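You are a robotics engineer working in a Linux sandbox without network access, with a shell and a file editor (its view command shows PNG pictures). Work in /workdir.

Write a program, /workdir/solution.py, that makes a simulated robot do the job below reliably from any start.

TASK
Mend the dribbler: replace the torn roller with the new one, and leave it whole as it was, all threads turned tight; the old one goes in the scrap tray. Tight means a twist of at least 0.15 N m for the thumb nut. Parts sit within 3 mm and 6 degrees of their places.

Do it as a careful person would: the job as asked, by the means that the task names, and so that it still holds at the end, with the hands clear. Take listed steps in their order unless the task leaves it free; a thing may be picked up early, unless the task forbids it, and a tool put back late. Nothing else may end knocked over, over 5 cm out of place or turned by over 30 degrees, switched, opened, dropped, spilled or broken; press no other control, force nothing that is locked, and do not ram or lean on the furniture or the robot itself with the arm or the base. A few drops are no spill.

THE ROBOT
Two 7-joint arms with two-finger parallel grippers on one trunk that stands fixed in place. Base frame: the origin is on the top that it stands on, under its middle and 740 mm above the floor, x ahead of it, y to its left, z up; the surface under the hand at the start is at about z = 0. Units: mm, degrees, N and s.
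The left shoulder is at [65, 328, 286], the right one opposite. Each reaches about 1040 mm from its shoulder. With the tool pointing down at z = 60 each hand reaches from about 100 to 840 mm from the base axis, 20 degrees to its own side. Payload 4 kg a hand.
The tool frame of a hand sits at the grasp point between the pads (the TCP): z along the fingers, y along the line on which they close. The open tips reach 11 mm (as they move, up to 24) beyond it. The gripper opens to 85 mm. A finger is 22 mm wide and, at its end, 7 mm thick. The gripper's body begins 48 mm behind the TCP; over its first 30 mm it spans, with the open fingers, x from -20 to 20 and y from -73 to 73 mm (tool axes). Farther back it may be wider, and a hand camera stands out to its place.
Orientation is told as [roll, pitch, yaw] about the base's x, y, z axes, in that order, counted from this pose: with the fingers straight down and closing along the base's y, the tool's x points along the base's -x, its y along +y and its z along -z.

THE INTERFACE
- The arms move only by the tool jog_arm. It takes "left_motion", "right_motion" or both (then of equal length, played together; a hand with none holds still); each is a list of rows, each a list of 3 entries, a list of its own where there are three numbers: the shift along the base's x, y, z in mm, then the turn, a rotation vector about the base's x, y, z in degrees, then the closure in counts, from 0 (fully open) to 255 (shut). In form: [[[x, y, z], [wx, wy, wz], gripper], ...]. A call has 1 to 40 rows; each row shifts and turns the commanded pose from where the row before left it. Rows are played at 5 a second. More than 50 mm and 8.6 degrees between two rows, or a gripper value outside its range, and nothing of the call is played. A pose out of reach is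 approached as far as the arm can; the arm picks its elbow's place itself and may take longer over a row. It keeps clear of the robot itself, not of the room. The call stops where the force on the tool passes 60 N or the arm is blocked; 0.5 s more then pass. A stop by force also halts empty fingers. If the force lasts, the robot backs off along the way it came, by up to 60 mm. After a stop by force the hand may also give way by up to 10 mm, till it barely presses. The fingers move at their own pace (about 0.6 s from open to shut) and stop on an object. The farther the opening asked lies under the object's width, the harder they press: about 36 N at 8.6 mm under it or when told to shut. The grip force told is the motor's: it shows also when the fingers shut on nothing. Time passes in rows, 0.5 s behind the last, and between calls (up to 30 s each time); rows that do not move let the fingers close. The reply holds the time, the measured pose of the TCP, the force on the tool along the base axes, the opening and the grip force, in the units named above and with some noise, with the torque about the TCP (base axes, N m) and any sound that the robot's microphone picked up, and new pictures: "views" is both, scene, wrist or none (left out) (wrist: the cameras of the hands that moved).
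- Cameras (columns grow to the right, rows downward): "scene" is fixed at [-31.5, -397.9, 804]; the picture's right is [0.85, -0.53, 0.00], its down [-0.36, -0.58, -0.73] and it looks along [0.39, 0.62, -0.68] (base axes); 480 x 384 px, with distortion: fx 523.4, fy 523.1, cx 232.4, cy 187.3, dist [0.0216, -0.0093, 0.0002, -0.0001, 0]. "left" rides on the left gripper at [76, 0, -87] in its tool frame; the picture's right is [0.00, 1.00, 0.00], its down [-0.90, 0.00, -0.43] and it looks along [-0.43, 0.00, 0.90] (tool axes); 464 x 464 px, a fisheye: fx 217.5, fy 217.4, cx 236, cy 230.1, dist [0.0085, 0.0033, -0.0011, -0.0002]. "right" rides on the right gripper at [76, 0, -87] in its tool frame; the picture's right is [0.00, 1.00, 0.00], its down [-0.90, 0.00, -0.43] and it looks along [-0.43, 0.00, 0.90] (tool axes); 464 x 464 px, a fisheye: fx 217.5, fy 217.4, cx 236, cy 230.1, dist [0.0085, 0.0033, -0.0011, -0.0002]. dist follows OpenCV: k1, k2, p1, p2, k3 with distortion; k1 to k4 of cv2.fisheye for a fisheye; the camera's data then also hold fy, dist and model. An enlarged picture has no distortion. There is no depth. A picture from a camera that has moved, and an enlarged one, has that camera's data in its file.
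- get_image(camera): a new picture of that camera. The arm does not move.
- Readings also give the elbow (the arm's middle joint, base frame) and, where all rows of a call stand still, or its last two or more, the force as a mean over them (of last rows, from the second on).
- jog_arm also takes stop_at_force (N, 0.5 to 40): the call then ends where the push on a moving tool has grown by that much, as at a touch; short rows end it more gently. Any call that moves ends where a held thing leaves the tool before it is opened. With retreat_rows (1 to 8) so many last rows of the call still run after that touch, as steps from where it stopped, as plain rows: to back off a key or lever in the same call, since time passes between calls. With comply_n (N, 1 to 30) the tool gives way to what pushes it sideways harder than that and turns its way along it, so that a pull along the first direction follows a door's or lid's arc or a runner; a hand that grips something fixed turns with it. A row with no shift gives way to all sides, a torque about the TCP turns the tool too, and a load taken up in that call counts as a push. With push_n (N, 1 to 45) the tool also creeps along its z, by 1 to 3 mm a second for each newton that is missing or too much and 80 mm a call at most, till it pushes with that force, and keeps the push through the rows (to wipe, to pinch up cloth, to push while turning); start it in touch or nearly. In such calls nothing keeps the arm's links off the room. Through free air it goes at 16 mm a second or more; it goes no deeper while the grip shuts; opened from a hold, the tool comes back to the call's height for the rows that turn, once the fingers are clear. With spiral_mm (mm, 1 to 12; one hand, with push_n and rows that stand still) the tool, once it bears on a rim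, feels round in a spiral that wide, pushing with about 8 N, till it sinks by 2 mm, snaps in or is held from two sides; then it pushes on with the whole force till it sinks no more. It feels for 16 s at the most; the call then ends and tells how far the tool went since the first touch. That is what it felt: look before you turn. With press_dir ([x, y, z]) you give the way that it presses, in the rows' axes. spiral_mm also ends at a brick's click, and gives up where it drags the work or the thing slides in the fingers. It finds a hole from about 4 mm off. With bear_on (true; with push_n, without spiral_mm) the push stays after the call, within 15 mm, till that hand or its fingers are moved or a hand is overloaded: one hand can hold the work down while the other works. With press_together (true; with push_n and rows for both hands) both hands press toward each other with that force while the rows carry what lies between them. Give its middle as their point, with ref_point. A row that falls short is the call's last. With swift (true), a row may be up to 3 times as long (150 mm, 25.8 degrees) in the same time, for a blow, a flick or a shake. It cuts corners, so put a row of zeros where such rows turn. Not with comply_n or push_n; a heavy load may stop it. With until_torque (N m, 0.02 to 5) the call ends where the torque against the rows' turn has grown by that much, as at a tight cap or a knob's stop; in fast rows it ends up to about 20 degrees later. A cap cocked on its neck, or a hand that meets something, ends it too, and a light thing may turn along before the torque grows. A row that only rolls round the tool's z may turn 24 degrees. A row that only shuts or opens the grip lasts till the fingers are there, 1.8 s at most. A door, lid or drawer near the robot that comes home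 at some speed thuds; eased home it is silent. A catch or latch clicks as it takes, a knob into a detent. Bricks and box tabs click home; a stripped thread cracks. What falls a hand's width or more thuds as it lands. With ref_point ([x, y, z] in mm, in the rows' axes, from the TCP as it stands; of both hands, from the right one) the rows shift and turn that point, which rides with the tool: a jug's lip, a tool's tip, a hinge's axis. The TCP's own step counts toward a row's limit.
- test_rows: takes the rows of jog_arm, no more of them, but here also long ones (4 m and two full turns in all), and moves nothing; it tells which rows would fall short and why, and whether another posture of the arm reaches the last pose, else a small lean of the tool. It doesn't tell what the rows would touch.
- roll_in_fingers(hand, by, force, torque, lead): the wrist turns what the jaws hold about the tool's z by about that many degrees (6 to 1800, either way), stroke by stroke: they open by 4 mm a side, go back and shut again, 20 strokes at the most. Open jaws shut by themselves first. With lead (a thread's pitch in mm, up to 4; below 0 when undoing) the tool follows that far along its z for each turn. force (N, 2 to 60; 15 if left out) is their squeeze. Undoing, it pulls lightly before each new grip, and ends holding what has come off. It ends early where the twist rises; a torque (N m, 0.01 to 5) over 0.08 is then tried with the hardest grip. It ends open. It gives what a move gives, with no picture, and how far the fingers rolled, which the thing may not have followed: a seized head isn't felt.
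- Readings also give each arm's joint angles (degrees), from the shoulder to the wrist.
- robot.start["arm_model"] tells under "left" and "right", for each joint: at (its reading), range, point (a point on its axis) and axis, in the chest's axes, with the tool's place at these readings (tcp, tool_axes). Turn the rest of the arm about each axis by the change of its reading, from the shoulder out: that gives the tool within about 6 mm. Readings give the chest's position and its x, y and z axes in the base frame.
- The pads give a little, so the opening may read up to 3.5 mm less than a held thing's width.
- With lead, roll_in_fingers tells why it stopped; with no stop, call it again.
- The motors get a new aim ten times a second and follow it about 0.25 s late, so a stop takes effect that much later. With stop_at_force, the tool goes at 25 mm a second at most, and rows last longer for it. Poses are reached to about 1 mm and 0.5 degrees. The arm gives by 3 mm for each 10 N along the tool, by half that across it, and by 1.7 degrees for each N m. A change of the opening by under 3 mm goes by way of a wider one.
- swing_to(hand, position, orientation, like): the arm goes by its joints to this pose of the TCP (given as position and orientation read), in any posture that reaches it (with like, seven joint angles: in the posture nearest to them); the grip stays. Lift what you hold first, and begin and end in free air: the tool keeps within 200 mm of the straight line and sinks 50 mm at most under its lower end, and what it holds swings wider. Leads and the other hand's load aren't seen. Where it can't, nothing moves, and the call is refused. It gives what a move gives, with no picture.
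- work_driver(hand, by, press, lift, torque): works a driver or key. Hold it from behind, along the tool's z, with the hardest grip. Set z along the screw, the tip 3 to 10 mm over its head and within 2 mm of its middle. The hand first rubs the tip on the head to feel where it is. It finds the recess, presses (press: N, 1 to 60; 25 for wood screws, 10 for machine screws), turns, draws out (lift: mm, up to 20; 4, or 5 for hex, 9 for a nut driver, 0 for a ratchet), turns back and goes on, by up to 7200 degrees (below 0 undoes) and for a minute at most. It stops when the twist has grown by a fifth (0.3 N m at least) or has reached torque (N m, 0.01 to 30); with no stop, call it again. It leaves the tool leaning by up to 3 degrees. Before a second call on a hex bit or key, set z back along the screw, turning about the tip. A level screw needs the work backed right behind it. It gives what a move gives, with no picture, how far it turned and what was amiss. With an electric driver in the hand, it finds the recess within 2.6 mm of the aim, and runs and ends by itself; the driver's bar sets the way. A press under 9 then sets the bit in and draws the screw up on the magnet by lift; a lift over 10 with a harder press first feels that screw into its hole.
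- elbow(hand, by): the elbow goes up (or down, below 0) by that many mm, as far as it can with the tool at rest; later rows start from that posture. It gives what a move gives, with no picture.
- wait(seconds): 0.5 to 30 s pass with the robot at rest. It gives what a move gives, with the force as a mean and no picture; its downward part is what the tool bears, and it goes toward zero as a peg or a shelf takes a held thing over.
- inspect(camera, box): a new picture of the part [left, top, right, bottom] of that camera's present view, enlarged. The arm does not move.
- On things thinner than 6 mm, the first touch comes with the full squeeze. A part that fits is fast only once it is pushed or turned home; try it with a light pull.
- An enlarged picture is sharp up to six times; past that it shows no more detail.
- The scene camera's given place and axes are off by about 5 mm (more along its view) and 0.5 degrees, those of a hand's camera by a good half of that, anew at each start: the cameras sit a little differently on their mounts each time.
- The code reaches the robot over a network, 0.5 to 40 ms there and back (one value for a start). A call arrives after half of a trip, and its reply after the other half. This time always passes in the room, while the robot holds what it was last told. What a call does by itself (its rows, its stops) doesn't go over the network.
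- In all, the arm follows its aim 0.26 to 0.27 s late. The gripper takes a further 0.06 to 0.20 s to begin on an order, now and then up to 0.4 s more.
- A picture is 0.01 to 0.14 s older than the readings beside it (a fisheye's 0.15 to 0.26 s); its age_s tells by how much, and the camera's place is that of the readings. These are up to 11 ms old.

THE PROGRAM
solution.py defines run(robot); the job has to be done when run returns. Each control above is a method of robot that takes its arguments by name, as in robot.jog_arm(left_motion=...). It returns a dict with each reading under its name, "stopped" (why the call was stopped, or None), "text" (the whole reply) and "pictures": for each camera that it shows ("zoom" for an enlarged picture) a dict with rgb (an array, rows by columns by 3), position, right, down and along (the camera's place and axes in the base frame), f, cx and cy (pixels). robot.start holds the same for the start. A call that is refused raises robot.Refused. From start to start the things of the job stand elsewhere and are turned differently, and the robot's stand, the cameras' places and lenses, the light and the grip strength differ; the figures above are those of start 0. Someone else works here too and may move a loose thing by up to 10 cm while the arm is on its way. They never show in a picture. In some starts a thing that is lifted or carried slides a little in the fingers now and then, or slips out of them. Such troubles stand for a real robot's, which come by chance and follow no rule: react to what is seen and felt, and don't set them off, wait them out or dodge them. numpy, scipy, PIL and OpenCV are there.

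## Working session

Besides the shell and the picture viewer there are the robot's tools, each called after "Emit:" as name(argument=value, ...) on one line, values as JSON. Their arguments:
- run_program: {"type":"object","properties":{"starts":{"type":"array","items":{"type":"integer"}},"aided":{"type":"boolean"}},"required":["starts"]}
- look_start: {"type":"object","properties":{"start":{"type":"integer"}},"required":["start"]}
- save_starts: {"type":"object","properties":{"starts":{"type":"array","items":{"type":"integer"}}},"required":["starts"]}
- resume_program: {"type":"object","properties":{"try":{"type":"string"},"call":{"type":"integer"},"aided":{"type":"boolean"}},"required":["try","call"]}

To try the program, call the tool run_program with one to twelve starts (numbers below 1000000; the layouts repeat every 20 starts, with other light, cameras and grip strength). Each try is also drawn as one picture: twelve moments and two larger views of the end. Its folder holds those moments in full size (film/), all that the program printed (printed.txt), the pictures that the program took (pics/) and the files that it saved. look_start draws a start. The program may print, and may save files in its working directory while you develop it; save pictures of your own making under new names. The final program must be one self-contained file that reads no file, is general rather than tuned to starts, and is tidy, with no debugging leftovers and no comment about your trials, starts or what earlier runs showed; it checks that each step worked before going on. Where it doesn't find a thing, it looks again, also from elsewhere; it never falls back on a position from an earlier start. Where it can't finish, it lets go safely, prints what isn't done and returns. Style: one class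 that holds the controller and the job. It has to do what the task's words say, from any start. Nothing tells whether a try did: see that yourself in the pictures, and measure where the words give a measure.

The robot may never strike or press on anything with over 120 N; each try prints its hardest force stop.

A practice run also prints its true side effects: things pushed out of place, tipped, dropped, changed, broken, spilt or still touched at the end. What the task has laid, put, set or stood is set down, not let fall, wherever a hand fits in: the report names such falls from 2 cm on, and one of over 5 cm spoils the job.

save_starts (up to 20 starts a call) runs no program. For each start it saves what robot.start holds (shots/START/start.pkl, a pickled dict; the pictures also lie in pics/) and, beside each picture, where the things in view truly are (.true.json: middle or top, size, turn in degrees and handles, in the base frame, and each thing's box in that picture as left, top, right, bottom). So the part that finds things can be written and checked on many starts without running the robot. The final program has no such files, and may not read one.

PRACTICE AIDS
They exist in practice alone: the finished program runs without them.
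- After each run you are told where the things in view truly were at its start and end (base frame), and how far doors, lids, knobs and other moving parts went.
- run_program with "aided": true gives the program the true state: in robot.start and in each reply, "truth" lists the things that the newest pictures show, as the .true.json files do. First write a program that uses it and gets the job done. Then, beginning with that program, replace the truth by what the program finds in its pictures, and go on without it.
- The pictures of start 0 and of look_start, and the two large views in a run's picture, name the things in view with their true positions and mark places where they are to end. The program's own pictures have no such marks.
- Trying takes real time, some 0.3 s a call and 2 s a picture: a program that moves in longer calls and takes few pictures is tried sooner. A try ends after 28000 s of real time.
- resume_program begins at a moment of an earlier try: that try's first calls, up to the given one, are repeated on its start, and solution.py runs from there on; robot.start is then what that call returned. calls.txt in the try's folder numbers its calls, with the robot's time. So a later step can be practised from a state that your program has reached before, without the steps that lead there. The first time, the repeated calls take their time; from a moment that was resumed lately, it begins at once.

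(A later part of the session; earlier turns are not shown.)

Emit:
run_program(starts=[0,1,2,3,4,7,9,10,12,16,17,18], aided=true)

```text
start 0: the program ran to its end; ended at 842 s after 427 calls; force stops 0; side effects: dr scrap was pushed out of place; picture: runs/020_start0/film.png
truly, at the start (base frame, mm): new roller middle [471.0, 82.0, 9.0], turned 40.0 degrees; bearing bridge middle [360.0, 100.0, 58.0], turned -90.0 degrees; thumb nut middle [372.0, 146.0, 62.0], turned -90.0 degrees; thumb nut middle [372.0, 54.0, 62.0], turned -90.0 degrees; torn roller middle [349.0, 100.0, 40.0], turned -90.0 degrees; scrap top [445.0, -135.0, 4.0], turned -90.0 degrees; roller rest middle [300.0, -90.0, 6.0], turned -90.0 degrees; scrap tray middle [445.0, -135.0, 15.0], turned -90.0 degrees; leaflet middle [612.0, 301.0, 133.0], turned -91.0 degrees
truly, at the end (base frame, mm): new roller middle [349.0, 101.0, 40.0], turned -90.0 degrees; bearing bridge middle [360.0, 100.0, 58.0], turned -90.0 degrees; thumb nut middle [372.0, 146.0, 62.0], turned -129.0 degrees; thumb nut middle [372.0, 54.0, 62.0], turned -105.0 degrees; torn roller middle [477.0, -213.0, 13.0], turned 91.0 degrees; scrap top [477.0, -215.0, 4.0], turned -89.0 degrees; leaflet middle [612.0, 301.0, 133.0], turned -91.0 degrees; roller rest middle [300.0, -90.0, 6.0], turned -90.0 degrees; scrap tray middle [477.0, -215.0, 15.0], turned -89.0 degrees
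[0 t=0] DROPS {('bridge', 1): 3, ('torn roller', 1): 8}
[130 t=286] INJECTED drop of bridge row 5 of 13
[132 t=292] Trying again: the bridge slipped out of the fingers.
[141 t=306] INJECTED drop of torn roller row 11 of 19
[146 t=313] Trying again: the scrap tray has moved.
[165 t=352] Trying again: the torn roller did not lie as it should in the fingers.
[425 t=840] The dribbler is mended.
[427 t=842] end

start 1: the program ran to its end; ended at 777 s after 396 calls; force stops 0; side effects: none; picture: runs/020_start1/film.png
truly, at the start (base frame, mm): new roller middle [228.0, 89.0, 9.0], turned 142.0 degrees; bearing bridge middle [360.0, 100.0, 58.0], turned -90.0 degrees; thumb nut middle [372.0, 146.0, 62.0], turned -90.0 degrees; thumb nut middle [372.0, 54.0, 62.0], turned -90.0 degrees; torn roller middle [349.0, 100.0, 40.0], turned -90.0 degrees; scrap top [445.0, -135.0, 4.0], turned -90.0 degrees; leaflet middle [560.0, 250.0, 133.0], turned -98.0 degrees; scrap tray middle [445.0, -135.0, 15.0], turned -90.0 degrees; roller rest middle [183.0, -25.0, 6.0], turned -99.0 degrees
truly, at the end (base frame, mm): new roller middle [349.0, 101.0, 40.0], turned -90.0 degrees; bearing bridge middle [361.0, 100.0, 58.0], turned -90.0 degrees; thumb nut middle [372.0, 146.0, 62.0], turned -130.0 degrees; thumb nut middle [372.0, 54.0, 62.0], turned -117.0 degrees; torn roller middle [447.0, -136.0, 13.0], turned -90.0 degrees; scrap top [445.0, -135.0, 4.0], turned -90.0 degrees; leaflet middle [560.0, 251.0, 133.0], turned -97.0 degrees; roller rest middle [183.0, -25.0, 6.0], turned -99.0 degrees; scrap tray middle [445.0, -135.0, 15.0], turned -90.0 degrees
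[0 t=0] DROPS {('torn roller', 1): 4, ('thumb nut', 1): -3}
[61 t=135] INJECTED drop of thumb nut row 8 of 11
[63 t=140] Trying again: the thumb nut slipped out of the fingers.
[140 t=300] INJECTED drop of torn roller row 7 of 19
[142 t=305] Trying again: the torn roller slipped out of the fingers.
[394 t=774] The dribbler is mended.
[396 t=776] end

start 2: the program ran to its end; ended at 785 s after 378 calls; force stops 0; side effects: none; picture: runs/020_start2/film.png
truly, at the start (base frame, mm): new roller middle [382.0, 10.0, 9.0], turned 153.0 degrees; bearing bridge middle [325.0, -99.0, 58.0], turned -45.0 degrees; thumb nut middle [301.0, -58.0, 62.0], turned -45.0 degrees; thumb nut middle [366.0, -123.0, 62.0], turned -45.0 degrees; torn roller middle [318.0, -107.0, 40.0], turned -45.0 degrees; scrap top [552.0, -205.0, 4.0], turned -45.0 degrees; leaflet middle [424.0, 151.0, 133.0], turned -51.0 degrees; roller rest middle [417.0, -276.0, 6.0], turned -45.0 degrees; scrap tray middle [552.0, -205.0, 15.0], turned -45.0 degrees
truly, at the end (base frame, mm): new roller middle [317.0, -107.0, 40.0], turned -45.0 degrees; bearing bridge middle [325.0, -98.0, 58.0], turned -45.0 degrees; thumb nut middle [301.0, -58.0, 62.0], turned 147.0 degrees; thumb nut middle [366.0, -123.0, 62.0], turned 135.0 degrees; torn roller middle [553.0, -203.0, 13.0], turned -45.0 degrees; scrap top [552.0, -205.0, 4.0], turned -45.0 degrees; leaflet middle [424.0, 151.0, 133.0], turned -51.0 degrees; roller rest middle [417.0, -276.0, 6.0], turned -45.0 degrees; scrap tray middle [552.0, -205.0, 15.0], turned -45.0 degrees
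[0 t=0] DROPS {('new roller', 1): 8, ('bridge', 1): -2}
[136 t=315] INJECTED drop of bridge row 19 of 21
[138 t=324] Trying again: the bridge slipped out of the fingers.
[174 t=387] INJECTED drop of new roller row 10 of 24
[176 t=392] Trying again: the new roller slipped out of the fingers.
[376 t=782] The dribbler is mended.
[378 t=785] end

start 3: the program ran to its end; ended at 865 s after 450 calls; force stops 0; side effects: none; picture: runs/020_start3/film.png
truly, at the start (base frame, mm): new roller middle [425.0, 90.0, 9.0], turned -101.0 degrees; bearing bridge middle [360.0, 100.0, 58.0], turned -90.0 degrees; thumb nut middle [372.0, 146.0, 62.0], turned -90.0 degrees; thumb nut middle [372.0, 54.0, 62.0], turned -90.0 degrees; torn roller middle [349.0, 100.0, 40.0], turned -90.0 degrees; scrap top [445.0, -135.0, 4.0], turned -90.0 degrees; leaflet middle [586.0, 190.0, 133.0], turned -83.0 degrees; scrap tray middle [445.0, -135.0, 15.0], turned -90.0 degrees; roller rest middle [300.0, -90.0, 6.0], turned -90.0 degrees
truly, at the end (base frame, mm): new roller middle [349.0, 100.0, 40.0], turned -90.0 degrees; bearing bridge middle [361.0, 100.0, 58.0], turned -90.0 degrees; thumb nut middle [372.0, 146.0, 62.0], turned 111.0 degrees; thumb nut middle [372.0, 54.0, 62.0], turned -28.0 degrees; torn roller middle [441.0, -122.0, 13.0], turned -90.0 degrees; scrap top [445.0, -135.0, 4.0], turned -90.0 degrees; leaflet middle [586.0, 190.0, 133.0], turned -83.0 degrees; roller rest middle [300.0, -90.0, 6.0], turned -90.0 degrees; scrap tray middle [445.0, -135.0, 15.0], turned -90.0 degrees
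[0 t=0] DROPS {('torn roller', 1): -2, ('thumb nut', 3): 3}
[139 t=300] Trying again: the bridge slipped out of the fingers.
[151 t=317] INJECTED drop of torn roller row 17 of 19
[153 t=324] Trying again: the torn roller slipped out of the fingers.
[187 t=385] Trying again: the new roller did not go into its seat.
[263 t=488] INJECTED drop of thumb nut row 5 of 10
[265 t=492] Trying again: the thumb nut slipped out of the fingers.
[290 t=538] Trying again: the thumb nut did not lie as it should in the fingers.
[448 t=862] The dribbler is mended.
[450 t=865] end

start 4: the program ran to its end; ended at 819 s after 403 calls; force stops 0; side effects: none; picture: runs/020_start4/film.png
truly, at the start (base frame, mm): new roller middle [244.0, 30.0, 9.0], turned -95.0 degrees; bearing bridge middle [360.0, 100.0, 58.0], turned -90.0 degrees; thumb nut middle [372.0, 146.0, 62.0], turned -90.0 degrees; thumb nut middle [372.0, 54.0, 62.0], turned -90.0 degrees; torn roller middle [349.0, 100.0, 40.0], turned -90.0 degrees; scrap top [445.0, -135.0, 4.0], turned -90.0 degrees; scrap tray middle [445.0, -135.0, 15.0], turned -90.0 degrees; leaflet middle [552.0, 204.0, 133.0], turned -98.0 degrees; roller rest middle [300.0, -90.0, 6.0], turned -90.0 degrees
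truly, at the end (base frame, mm): new roller middle [349.0, 100.0, 40.0], turned -90.0 degrees; bearing bridge middle [360.0, 99.0, 58.0], turned -89.0 degrees; thumb nut middle [372.0, 146.0, 62.0], turned -147.0 degrees; thumb nut middle [372.0, 54.0, 62.0], turned -142.0 degrees; torn roller middle [442.0, -137.0, 13.0], turned -90.0 degrees; scrap top [445.0, -135.0, 4.0], turned -90.0 degrees; leaflet middle [552.0, 204.0, 133.0], turned -98.0 degrees; roller rest middle [300.0, -90.0, 6.0], turned -90.0 degrees; scrap tray middle [445.0, -135.0, 15.0], turned -90.0 degrees
[0 t=0] DROPS {('thumb nut', 1): 2, ('bridge', 2): -3}
[64 t=138] INJECTED drop of thumb nut row 5 of 13
[66 t=143] Trying again: the thumb nut slipped out of the fingers.
[225 t=428] INJECTED drop of bridge row 13 of 16
[227 t=433] Trying again: the bridge slipped out of the fingers.
[401 t=816] The dribbler is mended.
[403 t=819] end

start 7: the program ran to its end; ended at 464 s after 238 calls; force stops 0; side effects: none; picture: runs/020_start7/film.png
truly, at the start (base frame, mm): new roller middle [204.0, -78.0, 9.0], turned 53.0 degrees; bearing bridge middle [360.0, 100.0, 58.0], turned -90.0 degrees; thumb nut middle [372.0, 146.0, 62.0], turned -90.0 degrees; thumb nut middle [372.0, 54.0, 62.0], turned -90.0 degrees; torn roller middle [349.0, 100.0, 40.0], turned -90.0 degrees; scrap top [445.0, -135.0, 4.0], turned -90.0 degrees; scrap tray middle [445.0, -135.0, 15.0], turned -90.0 degrees; leaflet middle [580.0, 276.0, 133.0], turned -80.0 degrees; roller rest middle [300.0, -90.0, 6.0], turned -90.0 degrees
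truly, at the end (base frame, mm): new roller middle [349.0, 101.0, 40.0], turned -90.0 degrees; bearing bridge middle [309.0, 73.0, 38.0], turned -52.0 degrees; thumb nut middle [250.0, 131.0, 7.0], turned -80.0 degrees; thumb nut middle [461.0, 10.0, 7.0], turned -84.0 degrees; torn roller middle [443.0, -136.0, 13.0], turned -90.0 degrees; scrap top [445.0, -135.0, 4.0], turned -90.0 degrees; roller rest middle [300.0, -90.0, 6.0], turned -90.0 degrees; scrap tray middle [445.0, -135.0, 15.0], turned -90.0 degrees; leaflet middle [580.0, 276.0, 133.0], turned -80.0 degrees
ut of the fingers.
[238 t=464] Traceback (most recent call last):
  File "solution.py", line 1485, in run
    m.mend()
    ~~~~~~^^
  File "solution.py", line 1399, in mend
    self.persist(*step)
    ~~~~~~~~~~~~^^^^^^^
  File "solution.py", line 1115, in persist
    return step(*arguments)
  File "solution.py", line 1457, in g
    r = f(self, *a, **k)
  File "solution.py", line 1360, in seat_bridge
    self.hold(BRIDGE, seat)
    ~~~~~~~~~^^^^^^^^^^^^^^
  File "solution.py", line 1026, in hold
    self.fetch(item, seat, None if item is NUT else seat)
    ~~~~~~~~~~^^^^^^^^^^^^^^^^^^^^^^^^^^^^^^^^^^^^^^^^^^^
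  File "solution.py", line 1457, in g
    r = f(self, *a, **k)
  File "solution.py", line 1016, in fetch
    self.pick_up(item, rough, seat)
    ~~~~~~~~~~~~^^^^^^^^^^^^^^^^^^^
  File "solution.py", line 1457, in g
    r = f(self, *a, **k)
  File "solution.py", line 994, in pick_up
    pose = self.locate(item, guesses_from(self.view.eye, item, rough), level(z=80) @ grasp)
  File "solution.py", line 1457, in g
    r = f(self, *a, **k)
  File "solution.py", line 927, in locate
    fits.append(fit_part(cams, item, guess))
                ~~~~~~~~^^^^^^^^^^^^^^^^^^^
  File "solution.py", line 541, in fit_part
    pose, quality = best_fit(cams, guess, item.outlines, spread)
                    ~~~~~~~~^^^^^^^^^^^^^^^^^^^^^^^^^^^^^^^^^^^^
  File "solution.py", line 368, in best_fit
    fits = [fit_pose(cams, guess @ level(shift), outlines, spread, axes) for shift in (0, -7, 7)]
            ~~~~~~~~^^^^^^^^^^^^^^^^^^^^^^^^^^^^^^^^^^^^^^^^^^^^^^^^^^^^
  File "solution.py", line 362, in fit_pose
    change, quality = fit(scene, spread, reaches)
                      ~~~^^^^^^^^^^^^^^^^^^^^^^^^
  File "solution.py", line 1475, in fit
    x, q = _fit(scene, spread, reaches); log('   fit', x, round(q, 2)); return x, q
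           ~~~~^^^^^^^^^^^^^^^^^^^^^^^^
  File "solution.py", line 343, in fit
    traced = [trace(*item, reach) for item in scene(x)]
              ~~~~~^^^^^^^^^^^^^^
  File "solution.py", line 320, in trace
    rgb = sample(cam.rgb, rays)
  File "solution.py", line 234, in sample
    return cv2.remap(image, px[..., 0], px[..., 1], cv2.INTER_LINEAR)
           ~~~~~~~~~^^^^^^^^^^^^^^^^^^^^^^^^^^^^^^^^^^^^^^^^^^^^^^^^^
cv2.error: OpenCV(4.12.0) /io/opencv/modules/imgproc/src/imgwarp.cpp:1713: error: (-215:Assertion failed) dst.cols < SHRT_MAX && dst.rows < SHRT_MAX && src.cols < SHRT_MAX && src.rows < SHRT_MAX in function 'remap'


[238 t=464] end

start 9: the program ran to its end; ended at 855 s after 419 calls; force stops 0; side effects: none; picture: runs/020_start9/film.png
truly, at the start (base frame, mm): new roller middle [207.0, 133.0, 9.0], turned 114.0 degrees; bearing bridge middle [360.0, 100.0, 58.0], turned -90.0 degrees; thumb nut middle [372.0, 146.0, 62.0], turned -90.0 degrees; thumb nut middle [372.0, 54.0, 62.0], turned -90.0 degrees; scrap top [445.0, -135.0, 4.0], turned -90.0 degrees; scrap tray middle [445.0, -135.0, 15.0], turned -90.0 degrees; leaflet middle [535.0, 278.0, 133.0], turned -91.0 degrees; roller rest middle [300.0, -90.0, 6.0], turned -90.0 degrees
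truly, at the end (base frame, mm): new roller middle [207.0, 133.0, 9.0], turned 114.0 degrees; bearing bridge middle [191.0, -20.0, 13.0], turned -90.0 degrees; thumb nut middle [261.0, 150.0, 7.0], turned -78.0 degrees; thumb nut middle [251.0, 40.0, 7.0], turned -83.0 degrees; torn roller middle [440.0, 49.0, 9.0], turned -54.0 degrees; scrap top [445.0, -135.0, 4.0], turned -90.0 degrees; leaflet middle [535.0, 278.0, 133.0], turned -91.0 degrees; scrap tray middle [445.0, -135.0, 15.0], turned -90.0 degrees; roller rest middle [300.0, -90.0, 6.0], turned -90.0 degrees
[0 t=0] DROPS {('torn roller', 1): 4, ('new roller', 1): 8}
[104 t=253] Trying again: the thumb nut slipped out of the fingers.
[158 t=336] INJECTED drop of torn roller row 7 of 19
[160 t=340] Trying again: the torn roller slipped out of the fingers.
[175 t=366] Trying again: the torn roller is not to be seen.
[206 t=428] Trying again: the torn roller is not to be seen.
[223 t=466] Trying again: the torn roller is not to be seen.
[270 t=558] Trying again: the torn roller is not to be seen.
[287 t=589] Trying again: the torn roller is not to be seen.
[330 t=672] Trying again: the torn roller is not to be seen.
[346 t=706] Trying again: the torn roller is not to be seen.
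[378 t=771] Trying again: the torn roller is not to be seen.
[417 t=853] Trying again: the torn roller is not to be seen.
[417 t=853] Stopped: the step failed every time. Not done: put the torn roller in the scrap tray; seat the new roller; put the bridge back; screw the first nut tight; screw the second nut tight.
[419 t=855] end

start 10: the program ran to its end; ended at 381 s after 192 calls; force stops 0; side effects: none; picture: runs/020_start10/film.png
truly, at the start (base frame, mm): new roller middle [320.0, 86.0, 18.0], turned 84.0 degrees; bearing bridge middle [360.0, 100.0, 58.0], turned -90.0 degrees; thumb nut middle [372.0, 146.0, 62.0], turned -90.0 degrees; thumb nut middle [372.0, 54.0, 62.0], turned -90.0 degrees; torn roller middle [349.0, 100.0, 40.0], turned -90.0 degrees; scrap top [445.0, -135.0, 4.0], turned -90.0 degrees; leaflet middle [534.0, 278.0, 133.0], turned -87.0 degrees; roller rest middle [300.0, -90.0, 6.0], turned -90.0 degrees; scrap tray middle [445.0, -135.0, 15.0], turned -90.0 degrees
truly, at the end (base frame, mm): new roller middle [320.0, 86.0, 18.0], turned 84.0 degrees; bearing bridge middle [212.0, 99.0, 19.0], turned -96.0 degrees; thumb nut middle [250.0, 141.0, 7.0], turned -80.0 degrees; thumb nut middle [249.0, 49.0, 7.0], turned -84.0 degrees; torn roller middle [348.0, 71.0, 44.0], turned -83.0 degrees; scrap top [445.0, -135.0, 4.0], turned -90.0 degrees; roller rest middle [300.0, -90.0, 6.0], turned -90.0 degrees; scrap tray middle [445.0, -135.0, 15.0], turned -90.0 degrees
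[0 t=0] DROPS {('torn roller', 1): 2, ('bridge', 1): 8}
[128 t=281] INJECTED drop of bridge row 10 of 15
[130 t=288] Trying again: the bridge slipped out of the fingers.
[139 t=302] INJECTED drop of torn roller row 5 of 19
[141 t=306] Trying again: the torn roller slipped out of the fingers.
[164 t=359] Trying again: the hand did not get to [ 336. -133.  101.].
[167 t=362] Trying again: the hand did not get to [ 161. -197.  400.].
[170 t=364] Trying again: the hand did not get to [ 161. -197.  400.].
[173 t=366] Trying again: the hand did not get to [ 161. -197.  400.].
[176 t=369] Trying again: the hand did not get to [ 161. -197.  400.].
[179 t=371] Trying again: the hand did not get to [ 161. -197.  400.].
[182 t=373] Trying again: the hand did not get to [ 161. -197.  400.].
[185 t=375] Trying again: the hand did not get to [ 161. -197.  400.].
[188 t=378] Trying again: the hand did not get to [ 161. -197.  400.].
[188 t=378] Stopped: the step failed every time. Not done: put the torn roller in the scrap tray; seat the new roller; put the bridge back; screw the first nut tight; screw the second nut tight.
[192 t=381] end

start 12: the program ran to its end; ended at 840 s after 420 calls; force stops 0; side effects: none; picture: runs/020_start12/film.png
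truly, at the start (base frame, mm): new roller middle [493.0, -121.0, 9.0], turned 166.0 degrees; bearing bridge middle [361.0, -134.0, 58.0], turned -45.0 degrees; thumb nut middle [337.0, -93.0, 62.0], turned -45.0 degrees; thumb nut middle [402.0, -158.0, 62.0], turned -45.0 degrees; torn roller middle [353.0, -142.0, 40.0], turned -45.0 degrees; scrap top [587.0, -240.0, 4.0], turned -45.0 degrees; leaflet middle [468.0, 117.0, 133.0], turned -44.0 degrees; roller rest middle [453.0, -311.0, 6.0], turned -45.0 degrees; scrap tray middle [587.0, -240.0, 15.0], turned -45.0 degrees
truly, at the end (base frame, mm): new roller middle [352.0, -142.0, 40.0], turned -45.0 degrees; bearing bridge middle [360.0, -134.0, 58.0], turned -45.0 degrees; thumb nut middle [402.0, -158.0, 62.0], turned -80.0 degrees; thumb nut middle [337.0, -93.0, 67.0], turned -20.0 degrees; torn roller middle [590.0, -239.0, 13.0], turned -45.0 degrees; scrap top [588.0, -241.0, 4.0], turned -45.0 degrees; leaflet middle [468.0, 117.0, 133.0], turned -44.0 degrees; roller rest middle [453.0, -311.0, 6.0], turned -45.0 degrees; scrap tray middle [588.0, -241.0, 15.0], turned -45.0 degrees
[0 t=0] DROPS {('thumb nut', 3): 6, ('thumb nut', 1): -2}
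[64 t=137] INJECTED drop of thumb nut row 8 of 10
[66 t=143] Trying again: the thumb nut slipped out of the fingers.
[230 t=457] INJECTED drop of thumb nut row 7 of 8
[232 t=461] Trying again: the thumb nut slipped out of the fingers.
[362 t=716] Trying again: the fingers met something at a thumb nut.
[368 t=729] Trying again: the fingers met something at a thumb nut.
[374 t=743] Trying again: the fingers met something at a thumb nut.
[380 t=757] Trying again: the fingers met something at a thumb nut.
[386 t=770] Trying again: the fingers met something at a thumb nut.
[392 t=783] Trying again: the fingers met something at a thumb nut.
[398 t=796] Trying again: the fingers met something at a thumb nut.
[404 t=809] Trying again: the fingers met something at a thumb nut.
[410 t=823] Trying again: the fingers met something at a thumb nut.
[416 t=836] Trying again: the fingers met something at a thumb nut.
[416 t=836] Stopped: the step failed every time. Not done: screw the second nut tight.
[420 t=840] The hand could not be taken clear: the hand did not get to [334. -93. 225.].
[420 t=840] end

start 16: the program ran to its end; ended at 575 s after 330 calls; force stops 0; side effects: none; picture: runs/020_start16/film.png
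truly, at the start (base frame, mm): new roller middle [395.0, -17.0, 9.0], turned -176.0 degrees; bearing bridge middle [360.0, 100.0, 58.0], turned -90.0 degrees; thumb nut middle [372.0, 146.0, 62.0], turned -90.0 degrees; thumb nut middle [372.0, 54.0, 62.0], turned -90.0 degrees; torn roller middle [349.0, 100.0, 40.0], turned -90.0 degrees; scrap top [445.0, -135.0, 4.0], turned -90.0 degrees; scrap tray middle [445.0, -135.0, 15.0], turned -90.0 degrees; leaflet middle [621.0, 119.0, 133.0], turned -90.0 degrees; roller rest middle [300.0, -90.0, 6.0], turned -90.0 degrees
truly, at the end (base frame, mm): new roller middle [349.0, 100.0, 40.0], turned -90.0 degrees; bearing bridge middle [359.0, 101.0, 58.0], turned -90.0 degrees; thumb nut middle [445.0, 211.0, 12.0], turned 73.0 degrees; thumb nut middle [461.0, -16.0, 7.0], turned -85.0 degrees; torn roller middle [447.0, -137.0, 13.0], turned -90.0 degrees; scrap top [445.0, -136.0, 4.0], turned -90.0 degrees; leaflet middle [621.0, 119.0, 133.0], turned -90.0 degrees; roller rest middle [300.0, -90.0, 6.0], turned -90.0 degrees; scrap tray middle [445.0, -136.0, 15.0], turned -90.0 degrees
[0 t=0] DROPS {('torn roller', 1): 6, ('thumb nut', 3): -2}
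[61 t=138] Trying again: the thumb nut slipped out of the fingers.
[138 t=301] INJECTED drop of torn roller row 9 of 19
[140 t=306] Trying again: the torn roller slipped out of the fingers.
[275 t=507] INJECTED drop of thumb nut row 8 of 10
[277 t=512] Trying again: the thumb nut slipped out of the fingers.
[302 t=550] Trying again: the hand did not get to [391. 236.  44.].
[305 t=555] Trying again: the hand did not get to [419. 226. 119.].
[308 t=558] Trying again: the hand did not get to [420. 226. 119.].
[311 t=560] Trying again: the hand did not get to [420. 226. 119.].
[314 t=562] Trying again: the hand did not get to [420. 226. 119.].
[317 t=565] Trying again: the hand did not get to [420. 226. 119.].
[320 t=567] Trying again: the hand did not get to [420. 226. 119.].
[323 t=569] Trying again: the hand did not get to [420. 226. 119.].
[326 t=572] Trying again: the hand did not get to [420. 226. 119.].
[326 t=572] Stopped: the step failed every time. Not done: screw the first nut tight; screw the second nut tight.
[330 t=575] The hand could not be taken clear: the hand did not get to [420. 226. 234.].
[330 t=575] end

start 17: the program ran to its end; ended at 860 s after 446 calls; force stops 0; side effects: none; picture: runs/020_start17/film.png
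truly, at the start (base frame, mm): new roller middle [395.0, 148.0, 9.0], turned -101.0 degrees; bearing bridge middle [310.0, 50.0, 58.0], turned -90.0 degrees; thumb nut middle [322.0, 96.0, 62.0], turned -90.0 degrees; thumb nut middle [322.0, 4.0, 62.0], turned -90.0 degrees; scrap top [395.0, -185.0, 4.0], turned -90.0 degrees; leaflet middle [543.0, 123.0, 133.0], turned -91.0 degrees; scrap tray middle [395.0, -185.0, 15.0], turned -90.0 degrees; roller rest middle [250.0, -140.0, 6.0], turned -90.0 degrees
truly, at the end (base frame, mm): new roller middle [299.0, 51.0, 40.0], turned -90.0 degrees; bearing bridge middle [310.0, 50.0, 58.0], turned -90.0 degrees; thumb nut middle [322.0, 4.0, 62.0], turned -133.0 degrees; thumb nut middle [322.0, 96.0, 62.0], turned -117.0 degrees; torn roller middle [396.0, -185.0, 13.0], turned -90.0 degrees; scrap top [395.0, -185.0, 4.0], turned -90.0 degrees; leaflet middle [543.0, 123.0, 133.0], turned -91.0 degrees; roller rest middle [250.0, -140.0, 6.0], turned -90.0 degrees; scrap tray middle [395.0, -185.0, 15.0], turned -90.0 degrees
[0 t=0] DROPS {('thumb nut', 3): 2, ('thumb nut', 1): 3}
[61 t=135] INJECTED drop of thumb nut row 6 of 10
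[63 t=140] Trying again: the thumb nut slipped out of the fingers.
[225 t=418] INJECTED drop of thumb nut row 5 of 15
[227 t=424] Trying again: the thumb nut slipped out of the fingers.
[345 t=657] Trying again: the thumb nut has moved.
[444 t=857] The dribbler is mended.
[446 t=860] end

start 18: the program ran to its end; ended at 772 s after 392 calls; force stops 0; side effects: none; picture: runs/020_start18/film.png
truly, at the start (base frame, mm): new roller middle [169.0, -132.0, 9.0], turned 106.0 degrees; bearing bridge middle [360.0, 100.0, 58.0], turned -90.0 degrees; thumb nut middle [372.0, 146.0, 62.0], turned -90.0 degrees; thumb nut middle [372.0, 54.0, 62.0], turned -90.0 degrees; torn roller middle [349.0, 100.0, 40.0], turned -90.0 degrees; scrap top [445.0, -135.0, 4.0], turned -90.0 degrees; leaflet middle [567.0, 242.0, 133.0], turned -97.0 degrees; roller rest middle [300.0, -90.0, 6.0], turned -90.0 degrees; scrap tray middle [445.0, -135.0, 15.0], turned -90.0 degrees
truly, at the end (base frame, mm): new roller middle [349.0, 101.0, 40.0], turned -90.0 degrees; bearing bridge middle [359.0, 99.0, 58.0], turned -90.0 degrees; thumb nut middle [372.0, 146.0, 62.0], turned -125.0 degrees; thumb nut middle [372.0, 54.0, 62.0], turned -137.0 degrees; torn roller middle [447.0, -136.0, 13.0], turned -90.0 degrees; scrap top [445.0, -135.0, 4.0], turned -90.0 degrees; leaflet middle [567.0, 242.0, 133.0], turned -97.0 degrees; roller rest middle [300.0, -90.0, 6.0], turned -90.0 degrees; scrap tray middle [445.0, -135.0, 15.0], turned -90.0 degrees
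[0 t=0] DROPS {('bridge', 1): 2, ('thumb nut', 2): 3}
[106 t=254] INJECTED drop of thumb nut row 6 of 12
[108 t=260] Trying again: the thumb nut slipped out of the fingers.
[153 t=318] INJECTED drop of bridge row 4 of 15
[155 t=323] Trying again: the bridge slipped out of the fingers.
[390 t=769] The dribbler is mended.
[392 t=772] end
```

```bash
cd /workdir && grep -v ' fit \[' runs/020_start12/log.txt | awk '/#33[0-9] /{f=1} f' | cut -c1-260 | head -90
```

```text
      #330 get_image {'camera': 'right'}
     > spot_part . thumb nut [336.59 -93.12  55.  ] [ 0.    0.   44.94]
      = [400.36 -30.66   0.  ] [ 0.  0. 90.]
     > change_to right
     = [400.36 -30.66   0.  ] [ 0.  0. 90.]
    > plan_grasp thumb nut [400.36 -30.66   0.  ] [ 0.  0. 90.] None
     = [400.36 -30.66  27.5 ] [ 0.  0. 90.] 36
    > pick_up thumb nut [400.36 -30.66   0.  ] [ 0.  0. 90.] None
     > plan_grasp thumb nut [400.36 -30.66   0.  ] [ 0.  0. 90.] None
      = [400.36 -30.66  27.5 ] [ 0.  0. 90.] 36
     > locate thumb nut . [400.36 -30.66 107.5 ] [ 0.  0. 90.]
      #331 667 0r {'hand': 'right', 'by': 300} [423.6, -139.9, 329.3] [-0.1, -0.1, 48.1] F [1.0, 0.8, -0.6] M [-0.02, 0.0, 0.0] w 85.2 j7 16.0 ez 694 
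         >> right hand out of reach, approached as far as the arm can: row 1
      #332 669 7r  [344.2, -30.4, 118.8] [0.1, 0.2, 90.1] F [0.5, 0.2, 0.1] M [0.0, 0.01, 0.0] w 36.5 j7 23.7 ez 644 
      #333 670 0r {'hand': 'right', 'by': 300} [344.5, -30.7, 119.2] [0.1, 0.1, 90.0] F [0.3, 0.3, 0.3] M [-0.01, 0.02, 0.0] w 36.5 j7 30.4 ez 654 
         >> right hand out of reach, approached as far as the arm can: row 1
      #334 671 2r  [344.5, -30.8, 119.1] [0.1, 0.1, 90.0] F [0.28, -0.01, -0.12] M [0.0, 0.0, -0.01] w 36.5 j7 30.3 ez 654 
      #335 inspect {'camera': 'right', 'box': [120, 168, 210, 258]}
      #336 672 0r {'hand': 'right', 'by': 300} [344.5, -30.8, 119.1] [0.1, 0.1, 90.0] F [0.5, 0.0, 0.0] M [0.01, -0.01, -0.03] w 36.5 j7 30.3 ez 654 
         >> right hand out of reach, approached as far as the arm can: row 1
      #337 674 3r  [399.8, -31.2, 116.2] [0.1, 0.1, 90.0] F [-0.2, 0.0, -0.4] M [-0.04, -0.01, 0.01] w 36.5 j7 28.8 ez 627 
      #338 674 0r {'hand': 'right', 'by': 300} [399.4, -31.0, 116.5] [0.0, 0.1, 90.0] F [0.9, -0.3, -0.4] M [-0.01, 0.0, 0.02] w 36.5 j7 32.6 ez 634 
         >> right hand out of reach, approached as far as the arm can: row 1
      #339 676 2r  [399.5, -31.1, 116.4] [0.1, 0.1, 90.0] F [0.23, 0.1, -0.16] M [0.0, -0.01, 0.03] w 36.5 j7 32.5 ez 634 
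      #340 inspect {'camera': 'right', 'box': [192, 170, 282, 260]}
      = [399.41 -28.87   0.07] [-0.13 -0.63 87.67]
         TRUTH thumb nut [402.0, -158.0, 62.0] -80.0 0
         TRUTH thumb nut [399.0, -29.0, 7.0] -31.0 0
     > plan_grasp thumb nut [399.41 -28.87   0.07] [-0.13 -0.63 87.67] None
      = [399.38 -28.96  27.57] [ 0.  0. 90.] 36
     #341 678 0r {'hand': 'right', 'by': 300} [399.4, -31.0, 116.5] [0.1, 0.1, 90.0] F [-0.3, 0.0, -0.4] M [0.01, 0.02, -0.02] w 36.5 j7 39.3 ez 639 
        >> right hand out of reach, approached as far as the arm can: row 1
     #342 679 2r  [398.1, -29.1, 97.6] [-0.1, 0.0, 90.0] F [0.1, -0.6, -0.9] M [0.0, -0.01, -0.03] w 36.5 j7 36.4 ez 632 
     #343 680 0r {'hand': 'right', 'by': 300} [398.2, -29.0, 97.8] [-0.1, 0.0, 90.0] F [0.3, -0.4, 0.5] M [-0.01, -0.01, -0.02] w 36.5 j7 36.5 ez 628 
        >> right hand out of reach, approached as far as the arm can: row 1
     #344 681 2r  [399.0, -29.7, 69.5] [-0.1, 0.0, 90.0] F [-0.1, 0.2, 0.4] M [0.0, 0.03, 0.01] w 36.5 j7 31.5 ez 611 
     #345 682 2r  [398.9, -29.6, 69.7] [-0.1, 0.0, 90.0] F [0.04, 0.16, -0.05] M [-0.01, 0.0, -0.01] w 36.5 j7 31.5 ez 611 
     #346 inspect {'camera': 'right', 'box': [189, 190, 279, 280]}
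     > take thumb nut [399.41 -28.87   0.07] [-0.13 -0.63 87.67] [399.38 -28.96  27.57] [ 0.  0. 90.]
      #347 684 9r {'stop_at_force': 4} [399.8, -27.5, 26.8] [0.0, 0.1, 90.0] F [0.3, 0.9, 0.7] M [0.02, 0.01, -0.01] w 36.5 j7 26.1 ez 588 
      #348 685 1r  [399.7, -27.5, 26.8] [0.0, 0.1, 90.0] F [-0.19, 0.28, 0.02] M [-0.03, -0.02, -0.03] w 24.0 j7 26.1 ez 588 
      #349 687 5r {'stop_at_force': 15} [399.3, -28.0, 52.6] [0.0, 0.0, 90.0] F [0.2, -0.6, -0.1] M [0.03, -0.02, 0.0] w 24.0 j7 27.0 ez 605 
   > measure_load
    #350 688 2r  [399.1, -27.9, 52.2] [0.0, 0.1, 90.0] F [-0.02, -0.22, -0.68] M [0.01, 0.0, 0.03] w 24.0 j7 27.0 ez 602 
    #351 inspect {'camera': 'right', 'box': [189, 220, 279, 310]}
    held [ 0.87  0.33 27.49] [ 0.12 -1.1   2.31] world [398.77 -28.82  24.72] [-0.12 -1.   87.69]
       TRUTH thumb nut [402.0, -158.0, 62.0] -80.0 0
       TRUTH thumb nut [399.0, -30.0, 32.0] -31.0 0
   > carry [336.73 -92.21  87.49] [  0.     0.   101.43]
    #352 690 9r  [336.9, -91.2, 106.2] [-0.2, 0.0, 101.1] F [-1.2, -0.4, -0.5] M [0.04, -0.02, 0.02] w 24.0 j7 37.6 ez 658 
   #353 691 2r  [336.8, -90.8, 101.1] [-0.2, 0.0, 101.6] F [-0.2, 0.6, -1.4] M [0.02, 0.0, 0.02] w 24.0 j7 37.4 ez 654 
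   #354 693 12r {'stop_at_force': 3.0} [336.8, -91.6, 93.7] [-0.2, 0.0, 101.6] F [-0.6, -0.4, -0.6] M [-0.01, 0.0, 0.0] w 24.0 j7 36.6 ez 652 stopped in row 7 (right hand): the force on the tool changed by as much as was asked; the commanded pose now l
   #355 701 5r {'push_n': 8, 'spiral_mm': 4} [336.2, -91.9, 86.5] [-0.8, -0.9, 101.9] F [-1.72, -1.2, 6.81] M [0.06, 0.03, -0.01] w 24.0 j7 35.6 ez 650 stopped in row 5 (right hand): it sank and bears again, or is held from two sides; the commanded pose is now
      >> stopped in row 5 (right hand): it sank and bears again, or is held from two sides; the commanded pose is now the measured one
   #356 702 1r  [336.1, -91.9, 86.4] [-0.8, -0.9, 101.9] F [0.04, -0.16, 0.18] M [-0.01, -0.01, 0.05] w 30.7 j7 35.6 ez 650 
  > start_thread .
   > straddle . 5.0
    #357 704 3r  [336.1, -92.2, 118.8] [-0.8, -0.9, 101.9] F [0.2, -0.2, 0.6] M [-0.01, -0.02, 0.05] w 30.7 j7 38.7 ez 663 
    #358 705 0r {'hand': 'right', 'by': 300} [336.1, -92.1, 118.9] [-0.8, -0.9, 101.9] F [0.4, 0.6, -0.2] M [0.05, -0.02, 0.01] w 30.7 j7 45.2 ez 667 
       >> right hand out of reach, approached as far as the arm can: row 1
    #359 708 16r  [335.9, -93.7, 120.6] [-0.1, 0.0, -138.6] F [-0.1, -0.6, 1.2] M [0.03, 0.01, -0.01] w 30.7 j7 137.9 ez 622 
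    #360 711 0r {'hand': 'right', 'by': 300} [335.8, -93.4, 120.2] [-0.1, 0.0, -138.6] F [-0.5, -0.5, 0.2] M [0.01, 0.0, -0.02] w 30.7 j7 167.4 ez 672 
       >> right hand out of reach, approached as far as the arm can: row 1
    #361 712 6r {'stop_at_force': 4} [335.9, -93.4, 94.7] [-0.1, 0.0, -138.6] F [0.3, -0.2, -0.4] M [-0.02, -0.01, 0.02] w 30.7 j7 158.8 ez 654 
   #362 716 10r  [334.5, -93.3, 94.1] [0.2, 0.0, -62.9] F [1.0, 0.0, -0.7] M [0.02, -0.03, 0.01] w 30.7 j7 175.3 ez 254 
      >> right hand out of reach, approached as far as the arm can: row 7 (row 7: joint 6, 7 at its end (1 is at the shoulder); short by 2.0 mm and 4.0 degrees)
 !! Trying again: the fingers met something at a thumb nut.
 > change_to right
 > screw_on .
  > start_thread .
   > straddle . 5.0
    #363 717 2r  [334.2, -93.4, 119.1] [0.2, -0.2, -62.9] F [0.5, -0.1, 0.0] M [-0.04, 0.02, -0.02] w 30.7 j7 175.1 ez 278 
    #364 718 0r {'hand': 'right', 'by': 300} [334.2, -93.4, 118.9] [0.1, -0.2, -62.9] F [0.7, -0.7, -1.0] M [0.01, 0.0, -0.01] w 30.7 j7 175.1 ez 279 
       >> right hand out of reach, approached as far as the arm can: row 1
    #365 720 11r  [336.3, -93.5, 120.8] [0.0, 0.0, -138.7] F [0.9, 0.4, -0.8] M [0.0, 0.01, -0.02] w 30.7 j7 109.5 ez 422 
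    #366 724 0r {'hand': 'right', 'by': 300} [336.3, -93.3, 120.8] [0.0, 0.0, -138.6] F [0.2, 0.5, -1.4] M [0.02, 0.03, 0.03] w 30.7 j7 165.2 ez 669 
       >> right hand out of reach, approached as far as the arm can: row 1
    #367 726 6r {'stop_at_force': 4} [336.7, -93.1, 94.5] [0.0, -0.1, -138.6] F [-0.4, 0.3, -0.3] M [-0.04, -0.02, 0.0] w 30.7 j7 155.7 ez 652 
   #368 729 10r  [334.6, -93.2, 94.7] [0.3, -0.2, -62.9] F [0.5, 0.7, -1.0] M [0.01, 0.04, 0.0] w 30.7 j7 175.2 ez 258 
      >> right hand out of reach, approached as far as the arm can: row 7 (row 7: joint 6, 7 at its end (1 is at the shoulder); short by 2.0 mm and 4.0 degrees)
 !! Trying again: the fingers met something at a thumb nut.
 > change_to right
 > screw_on .
  > start_thread .
   > straddle . 5.0
    #369 730 2r  [334.8, -93.3, 119.3] [0.4, -0.1, -63.0] F [0.2, -0.1, 1.0] M [0.0, 0.02, 0.01] w 30.7 j7 175.1 ez 285 
    #370 731 0r {'hand': 'right', 'by': 300} [334.7, -93.3, 119.0] [0.3, -0.1, -63.0] F [-0.4, -0.1, 0.6] M [-0.01, 0.03, 0.01] w 30.7 j7 175.1 ez 278 
       >> right hand out of reach, approached as far as the arm can: row 1
    #371 734 11r  [336.1, -93.5, 120.4] [-0.1, 0.1, -138.5] F [0.5, -0.2, 0.0] M [-0.04, 0.0, 0.01] w 30.7 j7 109.3 ez 419 
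    #372 738 0r {'hand': 'right', 'by': 300} [336.0, -93.5, 120.2] [-0.1, 0.1, -138.4] F [0.2, 0.0, 0.4] M [-0.02, -0.01, -0.01] w 30.7 j7 174.0 ez 673 
```

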